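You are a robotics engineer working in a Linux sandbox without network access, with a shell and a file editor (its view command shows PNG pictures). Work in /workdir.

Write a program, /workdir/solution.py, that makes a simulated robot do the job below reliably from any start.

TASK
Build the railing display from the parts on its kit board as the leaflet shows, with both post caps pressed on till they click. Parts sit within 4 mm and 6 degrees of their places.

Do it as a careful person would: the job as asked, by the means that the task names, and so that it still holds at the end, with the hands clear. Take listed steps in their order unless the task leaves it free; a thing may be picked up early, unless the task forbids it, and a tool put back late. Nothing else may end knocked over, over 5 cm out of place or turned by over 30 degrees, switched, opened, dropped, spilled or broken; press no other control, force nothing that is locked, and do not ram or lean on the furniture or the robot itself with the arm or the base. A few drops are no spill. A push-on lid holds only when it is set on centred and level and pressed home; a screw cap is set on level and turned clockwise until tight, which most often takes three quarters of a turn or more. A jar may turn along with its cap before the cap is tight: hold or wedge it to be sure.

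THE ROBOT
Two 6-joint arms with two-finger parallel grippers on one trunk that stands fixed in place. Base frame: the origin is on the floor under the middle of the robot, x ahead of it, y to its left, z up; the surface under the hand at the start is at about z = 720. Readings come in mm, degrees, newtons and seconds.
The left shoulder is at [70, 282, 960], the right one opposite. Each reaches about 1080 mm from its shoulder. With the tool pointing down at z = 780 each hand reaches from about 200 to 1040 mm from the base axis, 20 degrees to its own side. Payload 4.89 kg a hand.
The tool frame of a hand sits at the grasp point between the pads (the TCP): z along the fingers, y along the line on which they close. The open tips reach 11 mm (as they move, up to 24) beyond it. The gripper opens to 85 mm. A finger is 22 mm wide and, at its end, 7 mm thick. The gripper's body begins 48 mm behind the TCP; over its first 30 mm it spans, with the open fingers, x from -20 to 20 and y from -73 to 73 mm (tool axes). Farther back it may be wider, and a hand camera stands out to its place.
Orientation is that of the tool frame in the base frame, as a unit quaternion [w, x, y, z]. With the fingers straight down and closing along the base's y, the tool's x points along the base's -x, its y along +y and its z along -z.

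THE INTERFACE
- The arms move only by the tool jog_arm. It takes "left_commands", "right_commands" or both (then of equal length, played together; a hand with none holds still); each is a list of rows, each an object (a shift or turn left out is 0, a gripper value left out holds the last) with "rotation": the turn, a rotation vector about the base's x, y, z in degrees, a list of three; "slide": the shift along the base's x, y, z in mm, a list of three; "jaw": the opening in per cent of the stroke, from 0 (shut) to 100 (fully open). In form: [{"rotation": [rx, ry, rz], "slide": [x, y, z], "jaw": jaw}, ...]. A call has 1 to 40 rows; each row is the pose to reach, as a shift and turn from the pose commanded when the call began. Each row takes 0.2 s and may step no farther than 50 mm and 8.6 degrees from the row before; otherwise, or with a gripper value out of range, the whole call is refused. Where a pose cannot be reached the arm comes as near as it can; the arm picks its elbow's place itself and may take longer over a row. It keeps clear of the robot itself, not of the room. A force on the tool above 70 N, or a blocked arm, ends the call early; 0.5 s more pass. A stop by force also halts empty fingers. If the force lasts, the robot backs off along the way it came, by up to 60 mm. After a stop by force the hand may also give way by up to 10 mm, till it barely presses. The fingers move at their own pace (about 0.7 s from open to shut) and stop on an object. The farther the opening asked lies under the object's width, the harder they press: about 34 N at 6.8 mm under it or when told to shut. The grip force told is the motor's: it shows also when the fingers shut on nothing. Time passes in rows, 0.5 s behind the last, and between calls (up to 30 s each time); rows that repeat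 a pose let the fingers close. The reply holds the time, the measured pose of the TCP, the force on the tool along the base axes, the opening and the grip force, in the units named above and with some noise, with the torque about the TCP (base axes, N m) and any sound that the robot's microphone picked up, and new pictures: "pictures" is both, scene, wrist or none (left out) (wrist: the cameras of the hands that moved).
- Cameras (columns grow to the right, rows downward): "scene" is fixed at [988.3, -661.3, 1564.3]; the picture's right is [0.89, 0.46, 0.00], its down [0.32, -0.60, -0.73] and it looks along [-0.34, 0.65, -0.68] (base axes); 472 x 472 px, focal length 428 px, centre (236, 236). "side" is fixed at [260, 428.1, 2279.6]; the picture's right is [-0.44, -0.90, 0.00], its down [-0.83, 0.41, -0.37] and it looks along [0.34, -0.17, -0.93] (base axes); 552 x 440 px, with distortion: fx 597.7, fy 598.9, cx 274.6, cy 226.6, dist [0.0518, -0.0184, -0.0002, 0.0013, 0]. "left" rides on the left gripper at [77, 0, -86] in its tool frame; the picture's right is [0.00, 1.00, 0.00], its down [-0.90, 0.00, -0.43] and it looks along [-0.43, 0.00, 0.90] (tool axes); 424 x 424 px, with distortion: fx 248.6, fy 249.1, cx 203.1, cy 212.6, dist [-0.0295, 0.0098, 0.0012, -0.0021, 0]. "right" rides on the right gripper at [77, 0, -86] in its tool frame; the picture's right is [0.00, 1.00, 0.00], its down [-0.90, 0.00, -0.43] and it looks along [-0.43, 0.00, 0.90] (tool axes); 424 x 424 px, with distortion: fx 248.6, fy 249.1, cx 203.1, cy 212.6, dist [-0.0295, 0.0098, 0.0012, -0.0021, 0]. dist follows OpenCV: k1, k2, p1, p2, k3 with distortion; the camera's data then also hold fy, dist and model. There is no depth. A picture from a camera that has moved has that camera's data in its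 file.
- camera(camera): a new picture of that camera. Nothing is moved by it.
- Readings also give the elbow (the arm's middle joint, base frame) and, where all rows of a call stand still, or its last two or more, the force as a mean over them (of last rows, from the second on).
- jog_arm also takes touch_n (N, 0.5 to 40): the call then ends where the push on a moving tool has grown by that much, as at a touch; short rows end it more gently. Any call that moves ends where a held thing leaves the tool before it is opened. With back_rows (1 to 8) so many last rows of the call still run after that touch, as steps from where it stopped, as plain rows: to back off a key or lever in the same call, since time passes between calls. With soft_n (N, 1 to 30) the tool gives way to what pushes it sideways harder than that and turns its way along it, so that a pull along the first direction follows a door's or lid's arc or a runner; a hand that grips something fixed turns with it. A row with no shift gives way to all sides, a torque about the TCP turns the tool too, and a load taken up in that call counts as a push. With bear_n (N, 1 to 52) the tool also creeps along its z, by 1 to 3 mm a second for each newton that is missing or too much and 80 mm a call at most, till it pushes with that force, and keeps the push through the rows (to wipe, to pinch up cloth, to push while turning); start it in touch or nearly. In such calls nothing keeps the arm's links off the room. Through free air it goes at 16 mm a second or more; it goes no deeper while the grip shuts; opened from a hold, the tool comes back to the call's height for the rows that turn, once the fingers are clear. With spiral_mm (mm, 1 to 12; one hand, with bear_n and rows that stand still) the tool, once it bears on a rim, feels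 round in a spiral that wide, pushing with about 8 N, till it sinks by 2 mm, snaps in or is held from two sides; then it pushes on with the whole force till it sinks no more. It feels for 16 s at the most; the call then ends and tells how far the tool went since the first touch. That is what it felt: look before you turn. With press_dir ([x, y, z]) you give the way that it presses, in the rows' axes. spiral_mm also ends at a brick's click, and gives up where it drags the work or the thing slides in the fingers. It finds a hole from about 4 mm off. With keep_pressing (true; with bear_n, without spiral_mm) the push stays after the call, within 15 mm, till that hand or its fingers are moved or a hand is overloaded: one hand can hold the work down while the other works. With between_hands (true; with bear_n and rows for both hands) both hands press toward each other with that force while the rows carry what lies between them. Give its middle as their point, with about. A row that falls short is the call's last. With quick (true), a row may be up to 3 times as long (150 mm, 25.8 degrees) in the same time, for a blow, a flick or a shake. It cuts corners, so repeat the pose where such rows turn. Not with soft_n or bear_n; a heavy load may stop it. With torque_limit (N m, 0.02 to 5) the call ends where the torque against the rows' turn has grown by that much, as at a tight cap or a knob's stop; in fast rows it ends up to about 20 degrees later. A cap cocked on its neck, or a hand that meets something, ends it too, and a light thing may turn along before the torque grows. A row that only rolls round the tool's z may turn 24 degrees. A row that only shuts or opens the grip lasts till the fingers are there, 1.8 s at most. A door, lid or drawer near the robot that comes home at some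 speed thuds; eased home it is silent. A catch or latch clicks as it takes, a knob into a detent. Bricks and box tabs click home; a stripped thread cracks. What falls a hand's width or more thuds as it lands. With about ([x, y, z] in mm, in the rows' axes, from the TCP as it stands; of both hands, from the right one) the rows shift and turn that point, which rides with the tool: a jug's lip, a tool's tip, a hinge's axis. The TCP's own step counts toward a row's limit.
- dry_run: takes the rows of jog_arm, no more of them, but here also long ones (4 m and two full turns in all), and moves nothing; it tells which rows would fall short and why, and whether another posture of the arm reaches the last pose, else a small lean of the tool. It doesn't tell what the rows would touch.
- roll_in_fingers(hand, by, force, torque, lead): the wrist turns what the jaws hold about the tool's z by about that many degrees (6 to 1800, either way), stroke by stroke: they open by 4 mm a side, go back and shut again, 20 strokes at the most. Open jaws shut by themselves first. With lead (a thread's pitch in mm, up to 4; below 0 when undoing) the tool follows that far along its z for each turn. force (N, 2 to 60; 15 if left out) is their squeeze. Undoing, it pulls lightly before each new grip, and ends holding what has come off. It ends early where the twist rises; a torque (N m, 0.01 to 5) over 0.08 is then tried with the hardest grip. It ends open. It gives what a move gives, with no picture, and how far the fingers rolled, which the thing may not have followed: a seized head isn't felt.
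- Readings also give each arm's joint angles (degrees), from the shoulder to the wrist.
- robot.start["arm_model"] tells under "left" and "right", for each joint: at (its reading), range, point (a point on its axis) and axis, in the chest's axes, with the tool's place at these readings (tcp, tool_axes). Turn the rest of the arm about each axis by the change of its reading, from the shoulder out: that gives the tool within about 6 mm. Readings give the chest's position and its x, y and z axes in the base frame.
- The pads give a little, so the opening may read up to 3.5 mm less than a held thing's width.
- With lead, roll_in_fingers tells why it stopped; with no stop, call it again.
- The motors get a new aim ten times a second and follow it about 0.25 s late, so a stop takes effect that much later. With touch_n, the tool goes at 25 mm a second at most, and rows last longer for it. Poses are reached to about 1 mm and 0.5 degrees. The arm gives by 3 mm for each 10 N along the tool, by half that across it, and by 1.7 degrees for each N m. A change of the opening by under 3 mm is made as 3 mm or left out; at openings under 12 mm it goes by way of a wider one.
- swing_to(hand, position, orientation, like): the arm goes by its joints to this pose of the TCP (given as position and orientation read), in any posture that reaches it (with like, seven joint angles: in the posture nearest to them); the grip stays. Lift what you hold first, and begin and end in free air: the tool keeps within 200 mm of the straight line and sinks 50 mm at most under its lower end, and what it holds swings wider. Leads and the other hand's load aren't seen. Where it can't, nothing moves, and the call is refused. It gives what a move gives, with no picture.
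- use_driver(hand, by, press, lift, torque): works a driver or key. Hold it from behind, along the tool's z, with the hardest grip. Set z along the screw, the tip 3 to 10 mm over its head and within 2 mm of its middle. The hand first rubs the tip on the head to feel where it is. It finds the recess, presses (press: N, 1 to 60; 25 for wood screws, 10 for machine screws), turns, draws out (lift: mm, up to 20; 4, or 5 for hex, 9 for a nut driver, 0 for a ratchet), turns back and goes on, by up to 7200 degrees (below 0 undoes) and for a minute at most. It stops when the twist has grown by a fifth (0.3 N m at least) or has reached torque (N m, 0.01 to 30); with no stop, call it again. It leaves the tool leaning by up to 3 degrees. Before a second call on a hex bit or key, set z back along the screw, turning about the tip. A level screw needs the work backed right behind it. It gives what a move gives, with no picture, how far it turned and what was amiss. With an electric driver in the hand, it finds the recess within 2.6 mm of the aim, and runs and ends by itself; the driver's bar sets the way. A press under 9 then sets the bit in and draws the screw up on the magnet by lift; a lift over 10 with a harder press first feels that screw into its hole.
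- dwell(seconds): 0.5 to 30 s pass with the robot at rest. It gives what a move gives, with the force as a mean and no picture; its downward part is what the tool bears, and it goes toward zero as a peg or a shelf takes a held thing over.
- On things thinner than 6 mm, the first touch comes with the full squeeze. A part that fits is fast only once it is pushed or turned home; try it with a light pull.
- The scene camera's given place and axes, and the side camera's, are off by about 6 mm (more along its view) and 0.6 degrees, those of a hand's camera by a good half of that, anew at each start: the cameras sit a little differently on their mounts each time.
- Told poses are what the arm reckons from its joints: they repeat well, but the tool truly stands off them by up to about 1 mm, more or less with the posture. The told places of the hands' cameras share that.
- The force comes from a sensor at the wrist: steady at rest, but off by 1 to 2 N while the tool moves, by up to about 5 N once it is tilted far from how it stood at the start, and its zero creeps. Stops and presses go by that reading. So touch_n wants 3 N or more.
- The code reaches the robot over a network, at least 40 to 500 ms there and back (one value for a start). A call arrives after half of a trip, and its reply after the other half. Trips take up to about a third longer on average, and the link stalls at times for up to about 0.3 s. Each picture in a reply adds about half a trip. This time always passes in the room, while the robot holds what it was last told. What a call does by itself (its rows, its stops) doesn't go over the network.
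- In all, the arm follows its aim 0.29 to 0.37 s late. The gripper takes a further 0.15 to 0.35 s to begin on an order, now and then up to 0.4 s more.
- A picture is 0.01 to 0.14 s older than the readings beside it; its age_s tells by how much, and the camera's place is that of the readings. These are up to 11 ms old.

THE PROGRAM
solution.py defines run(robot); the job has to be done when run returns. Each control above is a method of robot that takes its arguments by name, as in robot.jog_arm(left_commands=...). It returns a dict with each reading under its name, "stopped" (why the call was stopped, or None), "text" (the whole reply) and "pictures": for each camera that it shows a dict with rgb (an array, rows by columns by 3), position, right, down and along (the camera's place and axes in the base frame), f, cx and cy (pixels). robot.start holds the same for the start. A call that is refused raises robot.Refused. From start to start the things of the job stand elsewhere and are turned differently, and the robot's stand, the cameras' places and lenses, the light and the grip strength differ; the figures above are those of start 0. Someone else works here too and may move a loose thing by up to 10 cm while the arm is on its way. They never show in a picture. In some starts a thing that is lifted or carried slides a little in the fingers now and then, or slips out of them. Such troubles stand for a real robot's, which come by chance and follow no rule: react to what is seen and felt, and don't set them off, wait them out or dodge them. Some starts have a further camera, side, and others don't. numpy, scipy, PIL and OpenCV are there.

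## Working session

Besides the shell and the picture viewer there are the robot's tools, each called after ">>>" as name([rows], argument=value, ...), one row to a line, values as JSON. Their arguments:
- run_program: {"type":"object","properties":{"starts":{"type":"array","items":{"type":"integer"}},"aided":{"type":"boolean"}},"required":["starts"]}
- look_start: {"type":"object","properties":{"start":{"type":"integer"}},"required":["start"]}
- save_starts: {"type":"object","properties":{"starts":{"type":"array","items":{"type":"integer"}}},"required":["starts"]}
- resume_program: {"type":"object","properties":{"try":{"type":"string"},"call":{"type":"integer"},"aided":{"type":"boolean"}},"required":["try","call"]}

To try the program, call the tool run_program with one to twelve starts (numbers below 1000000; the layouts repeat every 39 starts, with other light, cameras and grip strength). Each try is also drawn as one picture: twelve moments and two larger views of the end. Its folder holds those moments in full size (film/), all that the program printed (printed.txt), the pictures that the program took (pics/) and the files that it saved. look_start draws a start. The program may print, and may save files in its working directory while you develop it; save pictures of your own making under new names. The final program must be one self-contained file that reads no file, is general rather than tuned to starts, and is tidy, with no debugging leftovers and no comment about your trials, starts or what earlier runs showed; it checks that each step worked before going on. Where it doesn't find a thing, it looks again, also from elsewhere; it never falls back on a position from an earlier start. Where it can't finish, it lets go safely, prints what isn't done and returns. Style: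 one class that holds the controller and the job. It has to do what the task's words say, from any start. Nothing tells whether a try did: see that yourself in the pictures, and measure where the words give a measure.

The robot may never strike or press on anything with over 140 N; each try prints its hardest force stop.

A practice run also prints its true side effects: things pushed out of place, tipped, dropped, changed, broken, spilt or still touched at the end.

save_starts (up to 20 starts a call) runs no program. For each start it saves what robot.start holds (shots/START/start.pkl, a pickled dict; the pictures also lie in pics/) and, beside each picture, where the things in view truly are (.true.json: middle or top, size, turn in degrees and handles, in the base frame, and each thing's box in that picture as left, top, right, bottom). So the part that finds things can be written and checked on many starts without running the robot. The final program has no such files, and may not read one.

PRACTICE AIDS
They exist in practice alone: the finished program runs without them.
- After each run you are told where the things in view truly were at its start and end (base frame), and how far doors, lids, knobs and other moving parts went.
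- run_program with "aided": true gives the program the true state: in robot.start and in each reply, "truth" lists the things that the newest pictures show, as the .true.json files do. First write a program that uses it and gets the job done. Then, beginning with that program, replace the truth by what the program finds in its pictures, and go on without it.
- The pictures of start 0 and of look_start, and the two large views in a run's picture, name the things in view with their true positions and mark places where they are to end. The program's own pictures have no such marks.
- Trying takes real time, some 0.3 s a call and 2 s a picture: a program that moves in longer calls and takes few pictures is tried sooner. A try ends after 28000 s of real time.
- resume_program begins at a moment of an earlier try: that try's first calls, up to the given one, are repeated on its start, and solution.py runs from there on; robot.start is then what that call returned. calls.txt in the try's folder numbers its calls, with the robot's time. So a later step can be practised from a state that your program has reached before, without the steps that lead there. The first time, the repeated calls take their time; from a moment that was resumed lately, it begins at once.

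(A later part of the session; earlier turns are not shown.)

>>> run_program(starts=[100,101,102,103,104,105,106,107,108,109,110,111])

```text
start 100: the program ran to its end; ended at 1061 s after 495 calls; force stops 0; side effects: none; picture: runs/030_start100/film.png
truly, at the start (base frame, mm): white trim collar middle [758.0, 483.0, 740.0], turned -94.0 degrees; bracketed post sleeve middle [860.0, -98.0, 841.0], turned -31.0 degrees; white trim collar middle [750.0, 655.0, 740.0], turned -104.0 degrees; bracketed post sleeve middle [865.0, -306.0, 841.0], turned 168.0 degrees; white rail support middle [619.0, 591.0, 753.0], turned -171.0 degrees; white bottom rail middle [663.0, 503.0, 746.0], turned -90.0 degrees; silver guide rail middle [663.0, 183.0, 742.0], turned -90.0 degrees; black baluster middle [758.0, -93.0, 804.0], turned -90.0 degrees; black baluster middle [758.0, -140.0, 804.0], turned -90.0 degrees; black baluster middle [758.0, -187.0, 804.0], turned -90.0 degrees; black baluster middle [758.0, -234.0, 804.0], turned -90.0 degrees; black baluster middle [758.0, -281.0, 804.0], turned -90.0 degrees; cedar hand rail middle [636.0, -229.0, 744.0], turned 81.0 degrees; black post cap middle [887.0, 482.0, 748.0], turned -62.0 degrees; black post cap middle [868.0, 568.0, 748.0], turned -85.0 degrees; railing display base middle [813.0, 183.0, 800.0], turned -90.0 degrees
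truly, at the end (base frame, mm): white trim collar middle [812.0, 353.0, 768.0], turned 0.0 degrees; bracketed post sleeve middle [813.0, 343.0, 869.0], turned -90.0 degrees; white trim collar middle [813.0, 13.0, 768.0], turned -180.0 degrees; bracketed post sleeve middle [812.0, 22.0, 869.0], turned 90.0 degrees; white rail support middle [813.0, 183.0, 781.0], turned -84.0 degrees; white bottom rail middle [812.0, 182.0, 819.0], turned -90.0 degrees; silver guide rail middle [812.0, 182.0, 945.0], turned -90.0 degrees; black baluster middle [814.0, 276.0, 882.0], turned -90.0 degrees; black baluster middle [813.0, 229.0, 882.0], turned -79.0 degrees; black baluster middle [812.0, 182.0, 882.0], turned -61.0 degrees; black baluster middle [812.0, 136.0, 882.0], turned -76.0 degrees; black baluster middle [812.0, 89.0, 882.0], turned -75.0 degrees; cedar hand rail middle [812.0, 183.0, 957.0], turned 90.0 degrees; black post cap middle [812.0, 13.0, 986.0], turned 0.0 degrees; black post cap middle [813.0, 352.0, 986.0], turned -90.0 degrees; vice jaw middle [533.0, -580.0, 950.0], slid to -0.0 (shut 0.0, open 80.0)
truly, parts that move: vice jaw slides from 0 (shut) to 80 (open) mm: -0 at the start, -0 to -0 on the way, -0 at the end
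The railing display is built and both caps have clicked.

start 101: the program ran to its end; ended at 1132 s after 552 calls; force stops 0; side effects: none; picture: runs/030_start101/film.png
truly, at the start (base frame, mm): white trim collar middle [844.0, 531.0, 740.0], turned 116.0 degrees; bracketed post sleeve middle [788.0, -319.0, 830.0], turned 148.0 degrees; white trim collar middle [762.0, 675.0, 740.0], turned 81.0 degrees; bracketed post sleeve middle [850.0, -142.0, 841.0], turned 30.0 degrees; white rail support middle [883.0, 618.0, 753.0], turned -107.0 degrees; white bottom rail middle [663.0, 553.0, 746.0], turned -90.0 degrees; silver guide rail middle [663.0, 233.0, 742.0], turned -90.0 degrees; black baluster middle [758.0, -43.0, 804.0], turned -90.0 degrees; black baluster middle [758.0, -90.0, 804.0], turned -90.0 degrees; black baluster middle [758.0, -137.0, 804.0], turned -90.0 degrees; black baluster middle [758.0, -184.0, 804.0], turned -90.0 degrees; black baluster middle [758.0, -231.0, 804.0], turned -90.0 degrees; cedar hand rail middle [673.0, -126.0, 744.0], turned -99.0 degrees; black post cap middle [886.0, 680.0, 748.0], turned 7.0 degrees; black post cap middle [834.0, 773.0, 737.0], turned -23.0 degrees; railing display base middle [813.0, 233.0, 800.0], turned -90.0 degrees
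truly, at the end (base frame, mm): white trim collar middle [813.0, 63.0, 768.0], turned 90.0 degrees; bracketed post sleeve middle [813.0, 394.0, 869.0], turned -90.0 degrees; white trim collar middle [813.0, 403.0, 768.0], turned 0.0 degrees; bracketed post sleeve middle [813.0, 71.0, 869.0], turned 90.0 degrees; white rail support middle [814.0, 233.0, 781.0], turned 178.0 degrees; white bottom rail middle [813.0, 233.0, 819.0], turned -90.0 degrees; silver guide rail middle [814.0, 233.0, 945.0], turned 90.0 degrees; black baluster middle [813.0, 326.0, 882.0], turned -60.0 degrees; black baluster middle [814.0, 279.0, 882.0], turned -15.0 degrees; black baluster middle [813.0, 233.0, 882.0], turned -30.0 degrees; black baluster middle [813.0, 185.0, 882.0], turned -30.0 degrees; black baluster middle [814.0, 139.0, 882.0], turned -86.0 degrees; cedar hand rail middle [815.0, 232.0, 957.0], turned -90.0 degrees; black post cap middle [813.0, 403.0, 986.0], turned -90.0 degrees; black post cap middle [813.0, 62.0, 986.0], turned -90.0 degrees; vice jaw middle [532.0, -530.0, 950.0], slid to -0.0 (shut 0.0, open 80.0)
truly, parts that move: vice jaw slides from 0 (shut) to 80 (open) mm: -0 at the start, -0 to -0 on the way, -0 at the end
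baluster: the baluster slipped out of the fingers; trying again
The railing display is built and both caps have clicked.

start 102: the program ran to its end; ended at 1068 s after 560 calls; force stops 0; side effects: none; picture: runs/030_start102/film.png
truly, at the start (base frame, mm): white trim collar middle [924.0, 579.0, 740.0], turned 96.0 degrees; bracketed post sleeve middle [877.0, -106.0, 841.0], turned 131.0 degrees; white trim collar middle [788.0, 601.0, 740.0], turned -14.0 degrees; bracketed post sleeve middle [910.0, -232.0, 841.0], turned -123.0 degrees; white rail support middle [828.0, 441.0, 753.0], turned -68.0 degrees; white bottom rail middle [713.0, 503.0, 746.0], turned -90.0 degrees; silver guide rail middle [713.0, 183.0, 742.0], turned -90.0 degrees; black baluster middle [808.0, -93.0, 804.0], turned -90.0 degrees; black baluster middle [808.0, -140.0, 804.0], turned -90.0 degrees; black baluster middle [808.0, -187.0, 804.0], turned -90.0 degrees; black baluster middle [808.0, -234.0, 804.0], turned -90.0 degrees; black baluster middle [808.0, -281.0, 804.0], turned -90.0 degrees; cedar hand rail middle [718.0, -137.0, 744.0], turned -90.0 degrees; black post cap middle [905.0, 477.0, 748.0], turned -15.0 degrees; black post cap middle [837.0, 715.0, 738.0], turned 68.0 degrees; railing display base middle [863.0, 183.0, 800.0], turned -90.0 degrees
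truly, at the end (base frame, mm): white trim collar middle [863.0, 353.0, 768.0], turned 90.0 degrees; bracketed post sleeve middle [864.0, 344.0, 869.0], turned -90.0 degrees; white trim collar middle [863.0, 12.0, 768.0], turned 90.0 degrees; bracketed post sleeve middle [864.0, 21.0, 869.0], turned 90.0 degrees; white rail support middle [864.0, 183.0, 781.0], turned -68.0 degrees; white bottom rail middle [863.0, 182.0, 819.0], turned -90.0 degrees; silver guide rail middle [864.0, 183.0, 945.0], turned -90.0 degrees; black baluster middle [864.0, 277.0, 882.0], turned -75.0 degrees; black baluster middle [864.0, 230.0, 882.0], turned -60.0 degrees; black baluster middle [863.0, 183.0, 882.0], turned -45.0 degrees; black baluster middle [864.0, 135.0, 882.0], turned -45.0 degrees; black baluster middle [864.0, 88.0, 882.0], turned -60.0 degrees; cedar hand rail middle [864.0, 183.0, 957.0], turned -90.0 degrees; black post cap middle [864.0, 353.0, 986.0], turned 0.0 degrees; black post cap middle [864.0, 12.0, 986.0], turned 0.0 degrees; vice jaw middle [582.0, -580.0, 950.0], slid to -0.0 (shut 0.0, open 80.0)
truly, parts that move: vice jaw slides from 0 (shut) to 80 (open) mm: -0 at the start, -0 to -0 on the way, -0 at the end
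collar: the fingers met something on their way to the collar; trying again
The railing display is built and both caps have clicked.

start 103: the program ran to its end; ended at 1012 s after 496 calls; force stops 0; side effects: none; picture: runs/030_start103/film.png
truly, at the start (base frame, mm): white trim collar middle [758.0, 533.0, 740.0], turned -94.0 degrees; bracketed post sleeve middle [903.0, -178.0, 841.0], turned -169.0 degrees; white trim collar middle [811.0, 729.0, 740.0], turned -34.0 degrees; bracketed post sleeve middle [878.0, -336.0, 829.0], turned -83.0 degrees; white rail support middle [912.0, 686.0, 753.0], turned 53.0 degrees; white bottom rail middle [663.0, 553.0, 746.0], turned -90.0 degrees; silver guide rail middle [663.0, 233.0, 742.0], turned -90.0 degrees; black baluster middle [758.0, -43.0, 804.0], turned -90.0 degrees; black baluster middle [758.0, -90.0, 804.0], turned -90.0 degrees; black baluster middle [758.0, -137.0, 804.0], turned -90.0 degrees; black baluster middle [758.0, -184.0, 804.0], turned -90.0 degrees; black baluster middle [758.0, -231.0, 804.0], turned -90.0 degrees; cedar hand rail middle [639.0, -118.0, 744.0], turned -98.0 degrees; black post cap middle [861.0, 516.0, 748.0], turned -72.0 degrees; black post cap middle [868.0, 618.0, 748.0], turned -85.0 degrees; railing display base middle [813.0, 233.0, 800.0], turned -90.0 degrees
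truly, at the end (base frame, mm): white trim collar middle [813.0, 403.0, 768.0], turned -90.0 degrees; bracketed post sleeve middle [814.0, 394.0, 869.0], turned -90.0 degrees; white trim collar middle [812.0, 62.0, 768.0], turned -90.0 degrees; bracketed post sleeve middle [813.0, 71.0, 869.0], turned 90.0 degrees; white rail support middle [814.0, 233.0, 781.0], turned 38.0 degrees; white bottom rail middle [814.0, 233.0, 819.0], turned 90.0 degrees; silver guide rail middle [814.0, 233.0, 945.0], turned 90.0 degrees; black baluster middle [814.0, 327.0, 882.0], turned -45.0 degrees; black baluster middle [813.0, 280.0, 882.0], turned -15.0 degrees; black baluster middle [814.0, 233.0, 882.0], turned -15.0 degrees; black baluster middle [814.0, 186.0, 882.0], turned -44.0 degrees; black baluster middle [813.0, 139.0, 882.0], turned -45.0 degrees; cedar hand rail middle [814.0, 232.0, 957.0], turned -90.0 degrees; black post cap middle [813.0, 62.0, 986.0], turned 0.0 degrees; black post cap middle [814.0, 403.0, 986.0], turned 90.0 degrees; vice jaw middle [532.0, -530.0, 950.0], slid to -0.0 (shut 0.0, open 80.0)
truly, parts that move: vice jaw slides from 0 (shut) to 80 (open) mm: -0 at the start, -0 to -0 on the way, -0 at the end
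The railing display is built and both caps have clicked.

start 104: the program ran to its end; ended at 1149 s after 525 calls; force stops 0; side effects: none; picture: runs/030_start104/film.png
truly, at the start (base frame, mm): white trim collar middle [758.0, 483.0, 740.0], turned -94.0 degrees; bracketed post sleeve middle [884.0, -387.0, 829.0], turned -95.0 degrees; white trim collar middle [772.0, 698.0, 737.0], turned 161.0 degrees; bracketed post sleeve middle [851.0, -212.0, 841.0], turned 22.0 degrees; white rail support middle [713.0, 556.0, 753.0], turned 90.0 degrees; white bottom rail middle [663.0, 503.0, 746.0], turned -90.0 degrees; silver guide rail middle [663.0, 183.0, 742.0], turned -90.0 degrees; black baluster middle [758.0, -93.0, 804.0], turned -90.0 degrees; black baluster middle [758.0, -140.0, 804.0], turned -90.0 degrees; black baluster middle [758.0, -187.0, 804.0], turned -90.0 degrees; black baluster middle [758.0, -234.0, 804.0], turned -90.0 degrees; black baluster middle [758.0, -281.0, 804.0], turned -90.0 degrees; cedar hand rail middle [664.0, -246.0, 744.0], turned 93.0 degrees; black post cap middle [868.0, 473.0, 748.0], turned -95.0 degrees; black post cap middle [872.0, 592.0, 748.0], turned 2.0 degrees; railing display base middle [813.0, 183.0, 800.0], turned -90.0 degrees
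truly, at the end (base frame, mm): white trim collar middle [813.0, 14.0, 768.0], turned 0.0 degrees; bracketed post sleeve middle [812.0, 22.0, 869.0], turned 90.0 degrees; white trim collar middle [813.0, 354.0, 768.0], turned 0.0 degrees; bracketed post sleeve middle [813.0, 345.0, 869.0], turned -90.0 degrees; white rail support middle [813.0, 182.0, 781.0], turned -150.0 degrees; white bottom rail middle [813.0, 184.0, 819.0], turned 90.0 degrees; silver guide rail middle [813.0, 183.0, 945.0], turned 90.0 degrees; black baluster middle [813.0, 278.0, 882.0], turned -75.0 degrees; black baluster middle [813.0, 231.0, 882.0], turned -30.0 degrees; black baluster middle [813.0, 183.0, 882.0], turned -59.0 degrees; black baluster middle [813.0, 137.0, 882.0], turned -44.0 degrees; black baluster middle [813.0, 89.0, 882.0], turned -44.0 degrees; cedar hand rail middle [813.0, 183.0, 957.0], turned 90.0 degrees; black post cap middle [813.0, 354.0, 986.0], turned 90.0 degrees; black post cap middle [812.0, 13.0, 986.0], turned 0.0 degrees; vice jaw middle [533.0, -580.0, 950.0], slid to -0.0 (shut 0.0, open 80.0)
truly, parts that move: vice jaw slides from 0 (shut) to 80 (open) mm: -0 at the start, -0 to -0 on the way, -0 at the end
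The railing display is built and both caps have clicked.

start 105: the program ran to its end; ended at 900 s after 497 calls; force stops 0; side effects: none; picture: runs/030_start105/film.png
truly, at the start (base frame, mm): white trim collar middle [829.0, 470.0, 740.0], turned -174.0 degrees; bracketed post sleeve middle [919.0, -127.0, 841.0], turned 180.0 degrees; white trim collar middle [843.0, 707.0, 736.0], turned -103.0 degrees; bracketed post sleeve middle [911.0, -267.0, 841.0], turned 48.0 degrees; white rail support middle [783.0, 552.0, 753.0], turned -80.0 degrees; white bottom rail middle [713.0, 503.0, 746.0], turned -90.0 degrees; silver guide rail middle [713.0, 183.0, 742.0], turned -90.0 degrees; black baluster middle [808.0, -93.0, 804.0], turned -90.0 degrees; black baluster middle [808.0, -140.0, 804.0], turned -90.0 degrees; black baluster middle [808.0, -187.0, 804.0], turned -90.0 degrees; black baluster middle [808.0, -234.0, 804.0], turned -90.0 degrees; black baluster middle [808.0, -281.0, 804.0], turned -90.0 degrees; cedar hand rail middle [707.0, -289.0, 744.0], turned -84.0 degrees; black post cap middle [918.0, 473.0, 748.0], turned -95.0 degrees; black post cap middle [918.0, 568.0, 748.0], turned -85.0 degrees; vice jaw middle [582.0, -580.0, 950.0], slid to -0.0 (shut 0.0, open 80.0)
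truly, at the end (base frame, mm): white trim collar middle [863.0, 13.0, 768.0], turned -90.0 degrees; bracketed post sleeve middle [863.0, 344.0, 869.0], turned -90.0 degrees; white trim collar middle [864.0, 353.0, 768.0], turned 90.0 degrees; bracketed post sleeve middle [863.0, 21.0, 869.0], turned 90.0 degrees; white rail support middle [864.0, 182.0, 781.0], turned -126.0 degrees; white bottom rail middle [863.0, 182.0, 819.0], turned -90.0 degrees; silver guide rail middle [863.0, 182.0, 945.0], turned 90.0 degrees; black baluster middle [863.0, 276.0, 882.0], turned -79.0 degrees; black baluster middle [862.0, 229.0, 882.0], turned -60.0 degrees; black baluster middle [863.0, 182.0, 882.0], turned -45.0 degrees; black baluster middle [863.0, 134.0, 882.0], turned -41.0 degrees; black baluster middle [863.0, 88.0, 882.0], turned -61.0 degrees; cedar hand rail middle [863.0, 182.0, 957.0], turned -90.0 degrees; black post cap middle [863.0, 353.0, 986.0], turned 90.0 degrees; black post cap middle [863.0, 12.0, 986.0], turned -90.0 degrees; vice jaw middle [582.0, -580.0, 950.0], slid to -0.0 (shut 0.0, open 80.0)
truly, parts that move: vice jaw slides from 0 (shut) to 80 (open) mm: -0 at the start, -0 to -0 on the way, -0 at the end
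The railing display is built and both caps have clicked.

start 106: the program ran to its end; ended at 975 s after 496 calls; force stops 0; side effects: none; picture: runs/030_start106/film.png
truly, at the start (base frame, mm): white trim collar middle [788.0, 562.0, 740.0], turned 91.0 degrees; bracketed post sleeve middle [865.0, -158.0, 841.0], turned -90.0 degrees; white trim collar middle [785.0, 685.0, 740.0], turned -8.0 degrees; bracketed post sleeve middle [835.0, -354.0, 830.0], turned 118.0 degrees; white rail support middle [927.0, 725.0, 742.0], turned 105.0 degrees; white bottom rail middle [713.0, 503.0, 746.0], turned -90.0 degrees; silver guide rail middle [713.0, 183.0, 742.0], turned -90.0 degrees; black baluster middle [808.0, -93.0, 804.0], turned -90.0 degrees; black baluster middle [808.0, -140.0, 804.0], turned -90.0 degrees; black baluster middle [808.0, -187.0, 804.0], turned -90.0 degrees; black baluster middle [808.0, -234.0, 804.0], turned -90.0 degrees; black baluster middle [808.0, -281.0, 804.0], turned -90.0 degrees; cedar hand rail middle [718.0, -137.0, 744.0], turned -90.0 degrees; black post cap middle [871.0, 459.0, 748.0], turned 52.0 degrees; black post cap middle [894.0, 560.0, 748.0], turned -94.0 degrees; railing display base middle [863.0, 183.0, 800.0], turned -90.0 degrees
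truly, at the end (base frame, mm): white trim collar middle [863.0, 13.0, 768.0], turned 0.0 degrees; bracketed post sleeve middle [863.0, 343.0, 869.0], turned -91.0 degrees; white trim collar middle [863.0, 352.0, 768.0], turned -90.0 degrees; bracketed post sleeve middle [863.0, 22.0, 869.0], turned 90.0 degrees; white rail support middle [863.0, 182.0, 781.0], turned 59.0 degrees; white bottom rail middle [862.0, 182.0, 819.0], turned 90.0 degrees; silver guide rail middle [863.0, 181.0, 945.0], turned 90.0 degrees; black baluster middle [862.0, 276.0, 882.0], turned -105.0 degrees; black baluster middle [862.0, 229.0, 882.0], turned -75.0 degrees; black baluster middle [862.0, 182.0, 882.0], turned -60.0 degrees; black baluster middle [863.0, 135.0, 882.0], turned -60.0 degrees; black baluster middle [863.0, 88.0, 882.0], turned -76.0 degrees; cedar hand rail middle [862.0, 182.0, 957.0], turned -90.0 degrees; black post cap middle [863.0, 352.0, 986.0], turned -1.0 degrees; black post cap middle [863.0, 13.0, 986.0], turned -90.0 degrees; vice jaw middle [582.0, -580.0, 950.0], slid to -0.0 (shut 0.0, open 80.0)
truly, parts that move: vice jaw slides from 0 (shut) to 80 (open) mm: -0 at the start, -0 to -0 on the way, -0 at the end
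The railing display is built and both caps have clicked.

start 107: the program ran to its end; ended at 932 s after 498 calls; force stops 0; side effects: none; picture: runs/030_start107/film.png
truly, at the start (base frame, mm): white trim collar middle [758.0, 483.0, 740.0], turned -94.0 degrees; bracketed post sleeve middle [827.0, -173.0, 841.0], turned -1.0 degrees; white trim collar middle [758.0, 598.0, 740.0], turned -86.0 degrees; bracketed post sleeve middle [927.0, -226.0, 841.0], turned 14.0 degrees; white rail support middle [813.0, 732.0, 742.0], turned -6.0 degrees; white bottom rail middle [662.0, 570.0, 746.0], turned -101.0 degrees; silver guide rail middle [663.0, 183.0, 742.0], turned -90.0 degrees; black baluster middle [758.0, -93.0, 804.0], turned -90.0 degrees; black baluster middle [758.0, -140.0, 804.0], turned -90.0 degrees; black baluster middle [758.0, -187.0, 804.0], turned -90.0 degrees; black baluster middle [758.0, -234.0, 804.0], turned -90.0 degrees; black baluster middle [758.0, -281.0, 804.0], turned -90.0 degrees; cedar hand rail middle [668.0, -137.0, 744.0], turned -90.0 degrees; black post cap middle [868.0, 473.0, 748.0], turned -95.0 degrees; black post cap middle [868.0, 568.0, 748.0], turned -85.0 degrees; railing display base middle [813.0, 183.0, 800.0], turned -90.0 degrees
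truly, at the end (base frame, mm): white trim collar middle [813.0, 13.0, 768.0], turned 0.0 degrees; bracketed post sleeve middle [814.0, 344.0, 869.0], turned -90.0 degrees; white trim collar middle [813.0, 353.0, 768.0], turned -180.0 degrees; bracketed post sleeve middle [814.0, 22.0, 869.0], turned 90.0 degrees; white rail support middle [813.0, 182.0, 781.0], turned -50.0 degrees; white bottom rail middle [814.0, 182.0, 819.0], turned 90.0 degrees; silver guide rail middle [814.0, 183.0, 945.0], turned -90.0 degrees; black baluster middle [814.0, 277.0, 882.0], turned -135.0 degrees; black baluster middle [814.0, 230.0, 882.0], turned -49.0 degrees; black baluster middle [813.0, 182.0, 882.0], turned -60.0 degrees; black baluster middle [814.0, 136.0, 882.0], turned -60.0 degrees; black baluster middle [813.0, 89.0, 882.0], turned -45.0 degrees; cedar hand rail middle [814.0, 182.0, 957.0], turned -90.0 degrees; black post cap middle [814.0, 353.0, 986.0], turned -90.0 degrees; black post cap middle [814.0, 13.0, 986.0], turned -90.0 degrees; vice jaw middle [532.0, -580.0, 950.0], slid to -0.0 (shut 0.0, open 80.0)
truly, parts that move: vice jaw slides from 0 (shut) to 80 (open) mm: -0 at the start, -0 to -0 on the way, -0 at the end
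The railing display is built and both caps have clicked.

start 108: the program ran to its end; ended at 219 s after 93 calls; force stops 0; side effects: none; picture: runs/030_start108/film.png
truly, at the start (base frame, mm): white trim collar middle [740.0, 600.0, 740.0], turned 179.0 degrees; bracketed post sleeve middle [891.0, -12.0, 841.0], turned -111.0 degrees; white trim collar middle [846.0, 840.0, 729.0], turned 129.0 degrees; bracketed post sleeve middle [919.0, -147.0, 841.0], turned -32.0 degrees; white rail support middle [858.0, 594.0, 753.0], turned 101.0 degrees; white bottom rail middle [663.0, 603.0, 746.0], turned -90.0 degrees; silver guide rail middle [646.0, 262.0, 742.0], turned 80.0 degrees; black baluster middle [758.0, 7.0, 804.0], turned -90.0 degrees; black baluster middle [758.0, -40.0, 804.0], turned -90.0 degrees; black baluster middle [758.0, -87.0, 804.0], turned -90.0 degrees; black baluster middle [758.0, -134.0, 804.0], turned -90.0 degrees; black baluster middle [758.0, -181.0, 804.0], turned -90.0 degrees; cedar hand rail middle [645.0, -80.0, 744.0], turned -105.0 degrees; black post cap middle [748.0, 737.0, 748.0], turned 69.0 degrees; black post cap middle [849.0, 671.0, 748.0], turned 71.0 degrees; railing display base middle [813.0, 283.0, 800.0], turned -90.0 degrees
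truly, at the end (base frame, mm): white trim collar middle [814.0, 455.0, 768.0], turned 179.0 degrees; bracketed post sleeve middle [891.0, -12.0, 841.0], turned -111.0 degrees; white trim collar middle [811.0, 112.0, 768.0], turned 90.0 degrees; bracketed post sleeve middle [919.0, -147.0, 841.0], turned -32.0 degrees; white rail support middle [858.0, 594.0, 753.0], turned 101.0 degrees; white bottom rail middle [663.0, 601.0, 746.0], turned -90.0 degrees; silver guide rail middle [646.0, 262.0, 742.0], turned 80.0 degrees; black baluster middle [758.0, 7.0, 804.0], turned -90.0 degrees; black baluster middle [758.0, -40.0, 804.0], turned -90.0 degrees; black baluster middle [758.0, -87.0, 804.0], turned -90.0 degrees; black baluster middle [758.0, -134.0, 804.0], turned -90.0 degrees; black baluster middle [758.0, -181.0, 804.0], turned -90.0 degrees; cedar hand rail middle [645.0, -80.0, 744.0], turned -105.0 degrees; black post cap middle [748.0, 737.0, 748.0], turned 69.0 degrees; black post cap middle [849.0, 671.0, 748.0], turned 71.0 degrees; vice jaw middle [532.0, -480.0, 950.0], slid to -0.0 (shut 0.0, open 80.0)
truly, parts that move: vice jaw slides from 0 (shut) to 80 (open) mm: -0 at the start, -0 to -0 on the way, -0 at the end
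collar: the collar met something as it was set down; trying again
collar: it has shifted in the fingers; trying again
collar: there is no place to set the collar down; trying again
collar: there is no place to set the collar down; trying again
collar: there is no place to set the collar down; trying again
collar: there is no place to set the collar down; trying again
collar: there is no place to set the collar down; trying again
collar: there is no place to set the collar down; trying again
Not done: 1 x collar not put in; 2 x sleeve not put in; 1 x support not put in; 1 x bottom rail not put in; 1 x guide rail not put in; 5 x baluster not put in; 1 x hand rail not put in; 2 x cap not put in

start 109: the program ran to its end; ended at 1051 s after 498 calls; force stops 0; side effects: none; picture: runs/030_start109/film.png
truly, at the start (base frame, mm): white trim collar middle [739.0, 460.0, 740.0], turned 81.0 degrees; bracketed post sleeve middle [888.0, -385.0, 828.0], turned -90.0 degrees; white trim collar middle [806.0, 582.0, 740.0], turned 179.0 degrees; bracketed post sleeve middle [821.0, -120.0, 841.0], turned -65.0 degrees; white rail support middle [719.0, 707.0, 732.0], turned 176.0 degrees; white bottom rail middle [663.0, 503.0, 746.0], turned -90.0 degrees; silver guide rail middle [663.0, 183.0, 742.0], turned -90.0 degrees; black baluster middle [758.0, -93.0, 804.0], turned -90.0 degrees; black baluster middle [758.0, -140.0, 804.0], turned -90.0 degrees; black baluster middle [758.0, -187.0, 804.0], turned -90.0 degrees; black baluster middle [758.0, -234.0, 804.0], turned -90.0 degrees; black baluster middle [758.0, -281.0, 804.0], turned -90.0 degrees; cedar hand rail middle [633.0, -246.0, 744.0], turned 85.0 degrees; black post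 cap middle [868.0, 473.0, 748.0], turned -95.0 degrees; black post cap middle [881.0, 715.0, 738.0], turned -13.0 degrees; railing display base middle [813.0, 183.0, 800.0], turned -90.0 degrees
truly, at the end (base frame, mm): white trim collar middle [813.0, 353.0, 768.0], turned 90.0 degrees; bracketed post sleeve middle [813.0, 22.0, 869.0], turned 90.0 degrees; white trim collar middle [813.0, 13.0, 768.0], turned 180.0 degrees; bracketed post sleeve middle [813.0, 344.0, 869.0], turned -90.0 degrees; white rail support middle [814.0, 183.0, 781.0], turned -16.0 degrees; white bottom rail middle [813.0, 183.0, 819.0], turned 90.0 degrees; silver guide rail middle [814.0, 184.0, 945.0], turned 90.0 degrees; black baluster middle [813.0, 278.0, 882.0], turned -75.0 degrees; black baluster middle [814.0, 230.0, 882.0], turned -15.0 degrees; black baluster middle [813.0, 184.0, 882.0], turned -30.0 degrees; black baluster middle [813.0, 136.0, 882.0], turned -45.0 degrees; black baluster middle [813.0, 89.0, 882.0], turned -45.0 degrees; cedar hand rail middle [814.0, 182.0, 957.0], turned 90.0 degrees; black post cap middle [813.0, 353.0, 986.0], turned -180.0 degrees; black post cap middle [813.0, 13.0, 986.0], turned -90.0 degrees; vice jaw middle [532.0, -580.0, 950.0], slid to -0.0 (shut 0.0, open 80.0)
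truly, parts that move: vice jaw slides from 0 (shut) to 80 (open) mm: -0 at the start, -0 to -0 on the way, -0 at the end
The railing display is built and both caps have clicked.

start 110: the program ran to its end; ended at 1054 s after 527 calls; force stops 0; side effects: none; picture: runs/030_start110/film.png
truly, at the start (base frame, mm): white trim collar middle [736.0, 551.0, 740.0], turned 16.0 degrees; bracketed post sleeve middle [911.0, -106.0, 841.0], turned -91.0 degrees; white trim collar middle [777.0, 699.0, 737.0], turned 138.0 degrees; bracketed post sleeve middle [842.0, -375.0, 825.0], turned 0.0 degrees; white rail support middle [867.0, 674.0, 753.0], turned 103.0 degrees; white bottom rail middle [618.0, 520.0, 746.0], turned 96.0 degrees; silver guide rail middle [663.0, 183.0, 742.0], turned -90.0 degrees; black baluster middle [758.0, -93.0, 804.0], turned -90.0 degrees; black baluster middle [758.0, -140.0, 804.0], turned -90.0 degrees; black baluster middle [758.0, -187.0, 804.0], turned -90.0 degrees; black baluster middle [758.0, -234.0, 804.0], turned -90.0 degrees; black baluster middle [758.0, -281.0, 804.0], turned -90.0 degrees; cedar hand rail middle [695.0, -136.0, 744.0], turned -88.0 degrees; black post cap middle [868.0, 473.0, 748.0], turned -95.0 degrees; black post cap middle [868.0, 568.0, 748.0], turned -85.0 degrees; railing display base middle [813.0, 183.0, 800.0], turned -90.0 degrees
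truly, at the end (base frame, mm): white trim collar middle [813.0, 14.0, 768.0], turned -179.0 degrees; bracketed post sleeve middle [813.0, 343.0, 869.0], turned -90.0 degrees; white trim collar middle [813.0, 352.0, 768.0], turned 89.0 degrees; bracketed post sleeve middle [813.0, 22.0, 869.0], turned 91.0 degrees; white rail support middle [814.0, 183.0, 781.0], turned 73.0 degrees; white bottom rail middle [813.0, 182.0, 819.0], turned 90.0 degrees; silver guide rail middle [813.0, 182.0, 945.0], turned -90.0 degrees; black baluster middle [814.0, 276.0, 882.0], turned -45.0 degrees; black baluster middle [814.0, 229.0, 882.0], turned -75.0 degrees; black baluster middle [814.0, 183.0, 882.0], turned -64.0 degrees; black baluster middle [814.0, 136.0, 882.0], turned -78.0 degrees; black baluster middle [813.0, 89.0, 882.0], turned -45.0 degrees; cedar hand rail middle [814.0, 183.0, 957.0], turned -90.0 degrees; black post cap middle [813.0, 13.0, 986.0], turned -90.0 degrees; black post cap middle [813.0, 352.0, 986.0], turned -90.0 degrees; vice jaw middle [532.0, -580.0, 950.0], slid to -0.0 (shut 0.0, open 80.0)
truly, parts that move: vice jaw slides from 0 (shut) to 80 (open) mm: -0 at the start, -0 to -0 on the way, -0 at the end
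collar: the collar is no longer where it was; trying again
collar: the collar slipped out of the fingers; trying again
The railing display is built and both caps have clicked.

start 111: the program ran to its end; ended at 1056 s after 495 calls; force stops 0; side effects: none; picture: runs/030_start111/film.png
truly, at the start (base frame, mm): white trim collar middle [743.0, 564.0, 740.0], turned -112.0 degrees; bracketed post sleeve middle [864.0, -53.0, 841.0], turned -96.0 degrees; white trim collar middle [745.0, 782.0, 740.0], turned 75.0 degrees; bracketed post sleeve middle [833.0, -186.0, 841.0], turned 11.0 degrees; white rail support middle [856.0, 815.0, 742.0], turned 142.0 degrees; white bottom rail middle [629.0, 610.0, 746.0], turned 96.0 degrees; silver guide rail middle [663.0, 283.0, 742.0], turned -90.0 degrees; black baluster middle [758.0, 7.0, 804.0], turned -90.0 degrees; black baluster middle [758.0, -40.0, 804.0], turned -90.0 degrees; black baluster middle [758.0, -87.0, 804.0], turned -90.0 degrees; black baluster middle [758.0, -134.0, 804.0], turned -90.0 degrees; black baluster middle [758.0, -181.0, 804.0], turned -90.0 degrees; cedar hand rail middle [707.0, -145.0, 744.0], turned -88.0 degrees; black post cap middle [891.0, 597.0, 748.0], turned 176.0 degrees; black post cap middle [839.0, 700.0, 748.0], turned 176.0 degrees; railing display base middle [813.0, 283.0, 800.0], turned -90.0 degrees
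truly, at the end (base frame, mm): white trim collar middle [813.0, 113.0, 768.0], turned -90.0 degrees; bracketed post sleeve middle [813.0, 444.0, 869.0], turned -90.0 degrees; white trim collar middle [813.0, 453.0, 768.0], turned 0.0 degrees; bracketed post sleeve middle [813.0, 122.0, 869.0], turned 90.0 degrees; white rail support middle [814.0, 283.0, 781.0], turned 68.0 degrees; white bottom rail middle [814.0, 283.0, 819.0], turned 90.0 degrees; silver guide rail middle [813.0, 284.0, 945.0], turned -90.0 degrees; black baluster middle [813.0, 377.0, 882.0], turned -105.0 degrees; black baluster middle [814.0, 330.0, 882.0], turned -90.0 degrees; black baluster middle [814.0, 283.0, 882.0], turned -75.0 degrees; black baluster middle [814.0, 236.0, 882.0], turned -60.0 degrees; black baluster middle [813.0, 189.0, 882.0], turned -61.0 degrees; cedar hand rail middle [812.0, 283.0, 957.0], turned 90.0 degrees; black post cap middle [813.0, 113.0, 986.0], turned 90.0 degrees; black post cap middle [813.0, 453.0, 986.0], turned -179.0 degrees; vice jaw middle [532.0, -480.0, 950.0], slid to -0.0 (shut 0.0, open 80.0)
truly, parts that move: vice jaw slides from 0 (shut) to 80 (open) mm: -0 at the start, -0 to -0 on the way, -0 at the end
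The railing display is built and both caps have clicked.
```

```bash
cd /workdir && cut -c1-260 runs/030_start108/log.txt | sed -n 18,140p; ls runs/030_start108
```

```text
  found leaflet at [209.3 376.2 126.4] sup 0.88 tint 0.95 seen 238 
  found baluster at [ -55.1 -464.1   73. ] sup 0.79 tint 0.67 seen 234 
  found baluster at [ -55.  -417.1   73. ] sup 0.76 tint 0.66 seen 221 
  found baluster at [ -55.4 -370.    73. ] sup 0.74 tint 0.73 seen 191 
  found baluster at [ -55.1 -323.    72.9] sup 0.76 tint 0.69 seen 230 
  found baluster at [ -54.9 -276.    72.8] sup 0.80 tint 0.79 seen 232 
  found sleeve at [  97.8 -425.1  110. ] sup 0.83 tint 0.85 seen 613 
  found collar at [-73.1 317.    8.7] sup 0.81 tint 0.95 seen 360 
  found hand rail at [-168.  -362.9   13. ] sup 0.81 tint 0.80 seen 157 
  found guide rail at [-167.   -21.3   11.1] sup 0.78 tint 0.84 seen 487 
  found sleeve at [  81.  -286.2  110. ] sup 0.77 tint 0.86 seen 1070 
  found bottom rail at [-149.8  320.    15.2] sup 0.76 tint 0.91 seen 659 
  found collar at [ 32.9 556.4  -2.1] sup 0.74 tint 0.98 seen 489 
  found cap at [-64.8 454.2  16.7] sup 0.71 tint 0.88 seen 352 
  found cap at [ 36.  388.3  16.9] sup 0.68 tint 0.82 seen 345 
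  found support at [ 44.8 310.8  22.5] sup 0.79 tint 0.87 seen 255 
  missing [] cpu 34
calib base [813.1 283.  731. ] 0.69 [array([ 0.2, -1.5, -6.8, -0. ,  0.1,  0.3]), array([ 0.7, -4.2, -2.9,  0.1, -0. ,  0.1])]
=== STEP collar [  0. 170.  28.] call 28 real 187 cpu 35
PICK left collar at [-73.  317.    8.3] sup 0.83 tint 0.94 seen 359  grasp [ 0.  30.1 22.4] z [-0.  -0.5 -0.9] x [-0.  -0.9  0.5]
   #29 t91 r n27  p[ 480.4 -399.8 1150.3] f[0.2 0.3 0.8] w85.1  
   #30 t92 l n1  jaw85 p[ 520.1  450.  1099.9] f[0.2 0.  0. ] w85.1  
   #31 t97 l n21  p[741.5 664.8 814.2] f[-0.5  0.  -0.3] w85.1  
 review [('bot', array([ 0.2,  0.7, -0.7,  0.6,  0.7, -0.2]))]  []
   #33 t98 l n1  p[740.9 656.9 800.2] f[-0.2  0.6  0. ] w85.1  
   #34 t101 l n11 touch6 p[740.4 629.9 753.4] f[-0.5  0.4 -0.1] w85.1  
   #35 t103 l n1  jaw0 p[740.4 630.1 753.7] f[-0.3  0.1  1.7] w73.9  
   #36 t105 l n5  p[741.1 629.2 797.4] f[-0.5  0.1 -0.8] w73.9  
 measure #37 collar at [-72.9 316.3  51.4] sup 0.54 tint 0.79 seen 116  drift [-0.3 -0.1 -0.1]
 grip change [-0.5  0.1  0.8 -0.3  0.   0.1]
   #38 t108 l n11  p[813.1 483.7 927.7] f[-0.4  0.4 -0.9] w73.9  
   #39 t116 r n33  p[813.7 211.6 973.3] f[-0.2 -2.7 -0.1] w85.1  
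 measure #42 collar at [ -0.4 169.8 183.6] sup 0.50 tint 0.90 seen 144  drift [-0.3 -0.7  0. ] [-0.3 -0.3 -0.1]
 grip change [ 1.2  0.3 -0.4  0.1  0.8 -0.4]
   #43 t117 l n1  p[813.2 483.3 926.6] f[-0.1  0.1 -0.8] w73.9  
   #44 t118 l n1  p[813.9 483.4 926.4] f[-0.2  0.4 -0.5] w73.9  
   #45 t119 l n1  p[813.8 483.4 926.4] f[-0.4  0.3 -0.6] w73.9  
   #46 t121 l n6 touch14 p[813.5 484.4 902. ] f[-0.7  0.1 -1. ] w73.9  
 measure #48 collar at [ -0.2 170.6 157.5] sup 0.51 tint 0.92 seen 147  drift [-0.2 -0.8  0.1] [-0.2 -0.3 -0.1]
 grip change [ 0.1  0.3 -0.1 -0.   0.1 -0.1]
   #49 t122 l n1  p[814.2 483.5 901.8] f[-0.2  0.2 -0.7] w73.9  
   #50 t123 l n1  p[813.7 484.5 900.6] f[-0.5  0.4 -1. ] w73.9  
   #51 t124 l n1  p[814.1 483.6 901.7] f[ 0.   0.1 -0.7] w73.9  
   #52 t130 l n25 touch14 p[813.7 483.5 790.4] f[-0.4 -0.3 -0.8] w73.9  
 measure #54 collar at [  0.3 168.5  43.4] sup 0.73 tint 0.92 seen 68  drift [-0.  -0.8  0.4] [-0.2 -0.3 -0.1]
 grip change [ 0.2 -0.2  2.3  0.2 -1.2 -0.2]
   #55 t131 l n1  p[813.6 485.3 793.1] f[ 0.   0.3 -1. ] w73.9  
   #56 t132 l n1  p[813.7 485.1 792. ] f[-0.2  0.3 -0.9] w73.9  
   #57 t133 l n1  p[813.6 485.2 791.9] f[-0.4  0.4 -0.7] w73.9  
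   #58 t135 l n5 touch5.0 soft3 p[813.5 485.2 785.8] f[-0.4  0.   0.9] w73.9  
   #59 t136 l n1  jaw85 p[813.5 485.3 784.9] f[-0.7  0.3 -0.2] w85.1  
   #60 t138 l n6  p[813.2 521.  845.3] f[-0.6  0.2 -0.7] w85.1  
 measure #62 collar at [  0.4 171.4  38.7] sup 0.74 tint 0.83 seen 102  drift [-0.2 -0.8 -0. ] [-0.2 -0.3 -0.1]
 inspect collar misfit 3.2 [0.4 1.4 1.7] views 2
=== STEP collar [   0. -170.   28.] call 62 real 240 cpu 39
PICK left collar at [ 32.9 556.4  -2.2] sup 0.75 tint 0.98 seen 489  grasp [10.9 -0.  22.4] z [ 0.4  0.3 -0.9] x [-0.7 -0.5 -0.5]
   #63 t146 r n33  p[ 479.8 -399.3 1149.7] f[0.  0.2 0. ] w85.1  
   #64 t148 l n1  jaw85 p[813.2 521.  845.3] f[-0.3  0.1 -0.3] w85.1  
   #65 t152 l n18  p[828.1 825.6 803.6] f[-0.2 -1.3 -0.3] w85.1  
 review [('col', array([-0.6,  0.5, -0.2,  0.6, -1. , -0.7]))]  []
   #67 t153 l n1  p[831.6 829.6 789.9] f[-0.3 -1.3 -0.2] w85.1  
   #68 t156 l n12 touch6 p[854.3 846.5 742.5] f[-0.4 -0.9 -0.4] w85.1  
   #69 t158 l n1  jaw0 p[854.3 846.3 742.7] f[ 0.  -0.4  2.3] w73.9  
   #70 t160 l n5  p[853.6 846.8 786.4] f[-0.2 -0.7 -0.8] w73.9  
 measure #71 collar at [ 33.5 557.8  41. ] sup 0.58 tint 0.69 seen 108  drift [-0.1 -0.4  0.1]
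 grip change [-1.3 -0.5  1.3 -0.1 -0.3  0.6]
SETDOWN
   #72 t164 l n12  p[761.3 598.9 799.8] f[ 0.1 -0.6 -0.3] w73.9  
 measure #73 collar at [-57.6 304.5  37.7] sup 0.66 tint 0.82 seen 25  drift [-0.1 -0.   0. ]
 grip change [13.7 -0.3 20.1 -0.2 29.9  0. ]
   #74 t166 l n5  p[754.6 588.3 817.9] f[ 0.7 -2.1 -0.6] w73.9  
   #75 t167 l n1  p[754.6 588.1 818.8] f[ 0.4 -2.  -0.3] w73.9  
   #76 t168 l n1  p[753.7 588.  817.8] f[ 0.3 -2.1 -0.3] w73.9  
   #77 t172 l n26 touch4 p[754.2 588.  791.6] f[ 0.6 -1.8  1. ] w73.9 stopped in row 16 (left hand): TOUCH 
   #78 t173 l n2  p[754.3 587.7 817.7] f[ 0.7 -1.8 -0.2] w73.9  
PRINT collar: the collar met something as it was set down; trying again
=== STEP collar [   0. -170.   28.] call 78 real 262 cpu 41
   #79 t179 l n26  p[809.6 113.9 946.1] f[-1.9 -2.1 -1.6] w73.9  
   #80 t184 r n21  p[ 813.1  -67.  1025.9] f[-0.4 -1.4  0. ] w85.1  
 measure #83 collar at [  17.5 -169.6  213.5] sup 0.38 tint 0.56 seen 90  drift [-0.3 -0.7 -0.1] [-0.1 -0.2 -0.2]
 grip change [-34.3  -0.4  -3.2  -0.3  -5.1   0.2]
PRINT collar: it has shifted in the fingers; trying again
=== STEP collar [   0. -170.   28.] call 83 real 273 cpu 43
SETDOWN
   #84 t191 r n21  p[ 479.8 -401.2 1150. ] f[1.2 0.6 0.1] w85.1  
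PRINT collar: there is no place to set the collar down; trying again
=== STEP collar [   0. -170.   28.] call 84 real 276 cpu 43
SETDOWN
PRINT collar: there is no place to set the collar down; trying again
=== STEP collar [   0. -170.   28.] call 84 real 277 cpu 43
SETDOWN
PRINT collar: there is no place to set the collar down; trying again
=== STEP collar [   0. -170.   28.] call 84 real 278 cpu 44
SETDOWN
PRINT collar: there is no place to set the collar down; trying again
=== STEP collar [   0. -170.   28.] call 84 real 279 cpu 44
SETDOWN
PRINT collar: there is no place to set the collar down; trying again
=== STEP collar [   0. -170.   28.] call 84 real 279 cpu 44
SETDOWN
PRINT collar: there is no place to set the collar down; trying again
SETDOWN
SETDOWN
SETDOWN
   #85 t198 l n40 touch5 p[810.2 114.  875.7] f[-0.6 -1.8 -0.9] w73.9 stopped in row 17 (left hand): TOUCH 
   #86 t199 l n1  jaw85 p[809.4 113.1 875.9] f[-1.3 -2.2 -1. ] w85.1  
   #87 t201 l n6  p[749.4 114.  911.6] f[-1.5 -2.1 -1.5] w85.1  
   #88 t204 l n13  p[ 642.4  283.  1130.9] f[-1.2 -0.9 -0.7] w85.1  
   #90 t207 l n9  p[ 519.8  449.7 1099.5] f[ 0.5 -0.1 -0.2] w85.1  
   #91 t213 r n26  p[ 769.3  118.4 1130.7] f[-0.6 -2.3 -0.4] w85.1  
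   #93 t219 r n26  p[ 480.1 -400.2 1149.2] f[1.  0.7 0.2] w85.1  
PRINT Not done: 1 x collar not put in; 2 x sleeve not put in; 1 x support not put in; 1 x bottom rail not put in; 1 x guide rail not put in; 5 x baluster not put in; 1 x hand rail not put in; 2 x cap not put in
END real 293 cpu 45
calls.txt
film
film.png
log.txt
o028_search.jpg
o037_collar.jpg
o042_collar.jpg
o048_collar.jpg
o054_collar.jpg
o062_collar.jpg
o071_collar.jpg
o073_collar.jpg
o083_collar.jpg
pics
printed.txt
solution.py
state028.pkl
state062.pkl
state078.pkl
state083.pkl
state084.pkl
tape.pkl
```

View /workdir/runs/030_start108/film.png

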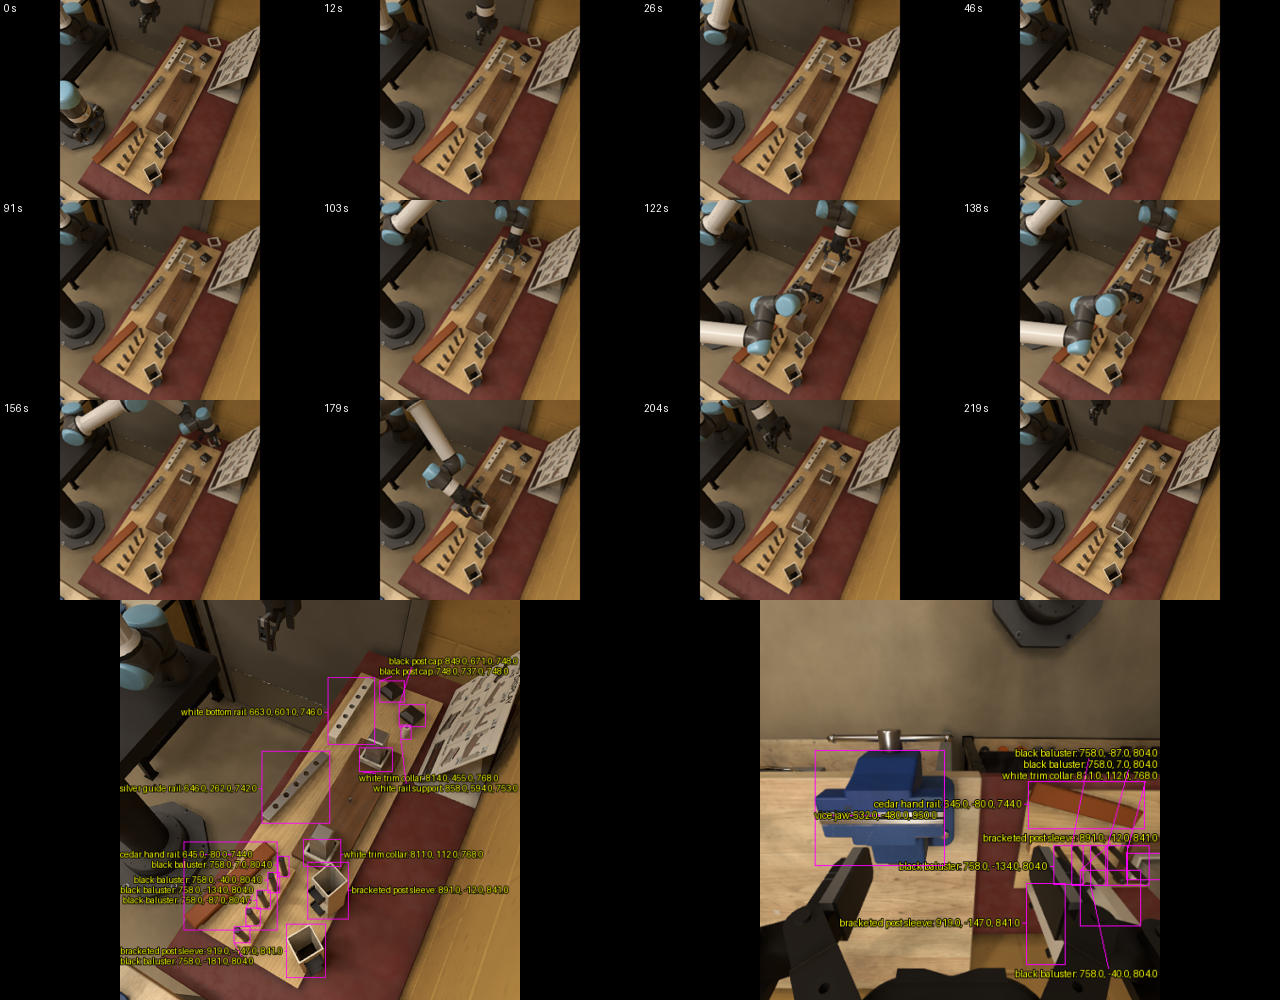

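```bash
cd /workdir/runs/030_start108 && python -c "
import cv2,numpy as np
a=[cv2.imread(f) for f in ('o071_collar.jpg','o073_collar.jpg')]; b=cv2.imread('o083_collar.jpg')
cv2.imwrite('/workdir/v/x.png',np.vstack([np.hstack(a),b]))"
```

```text
(no output)
```

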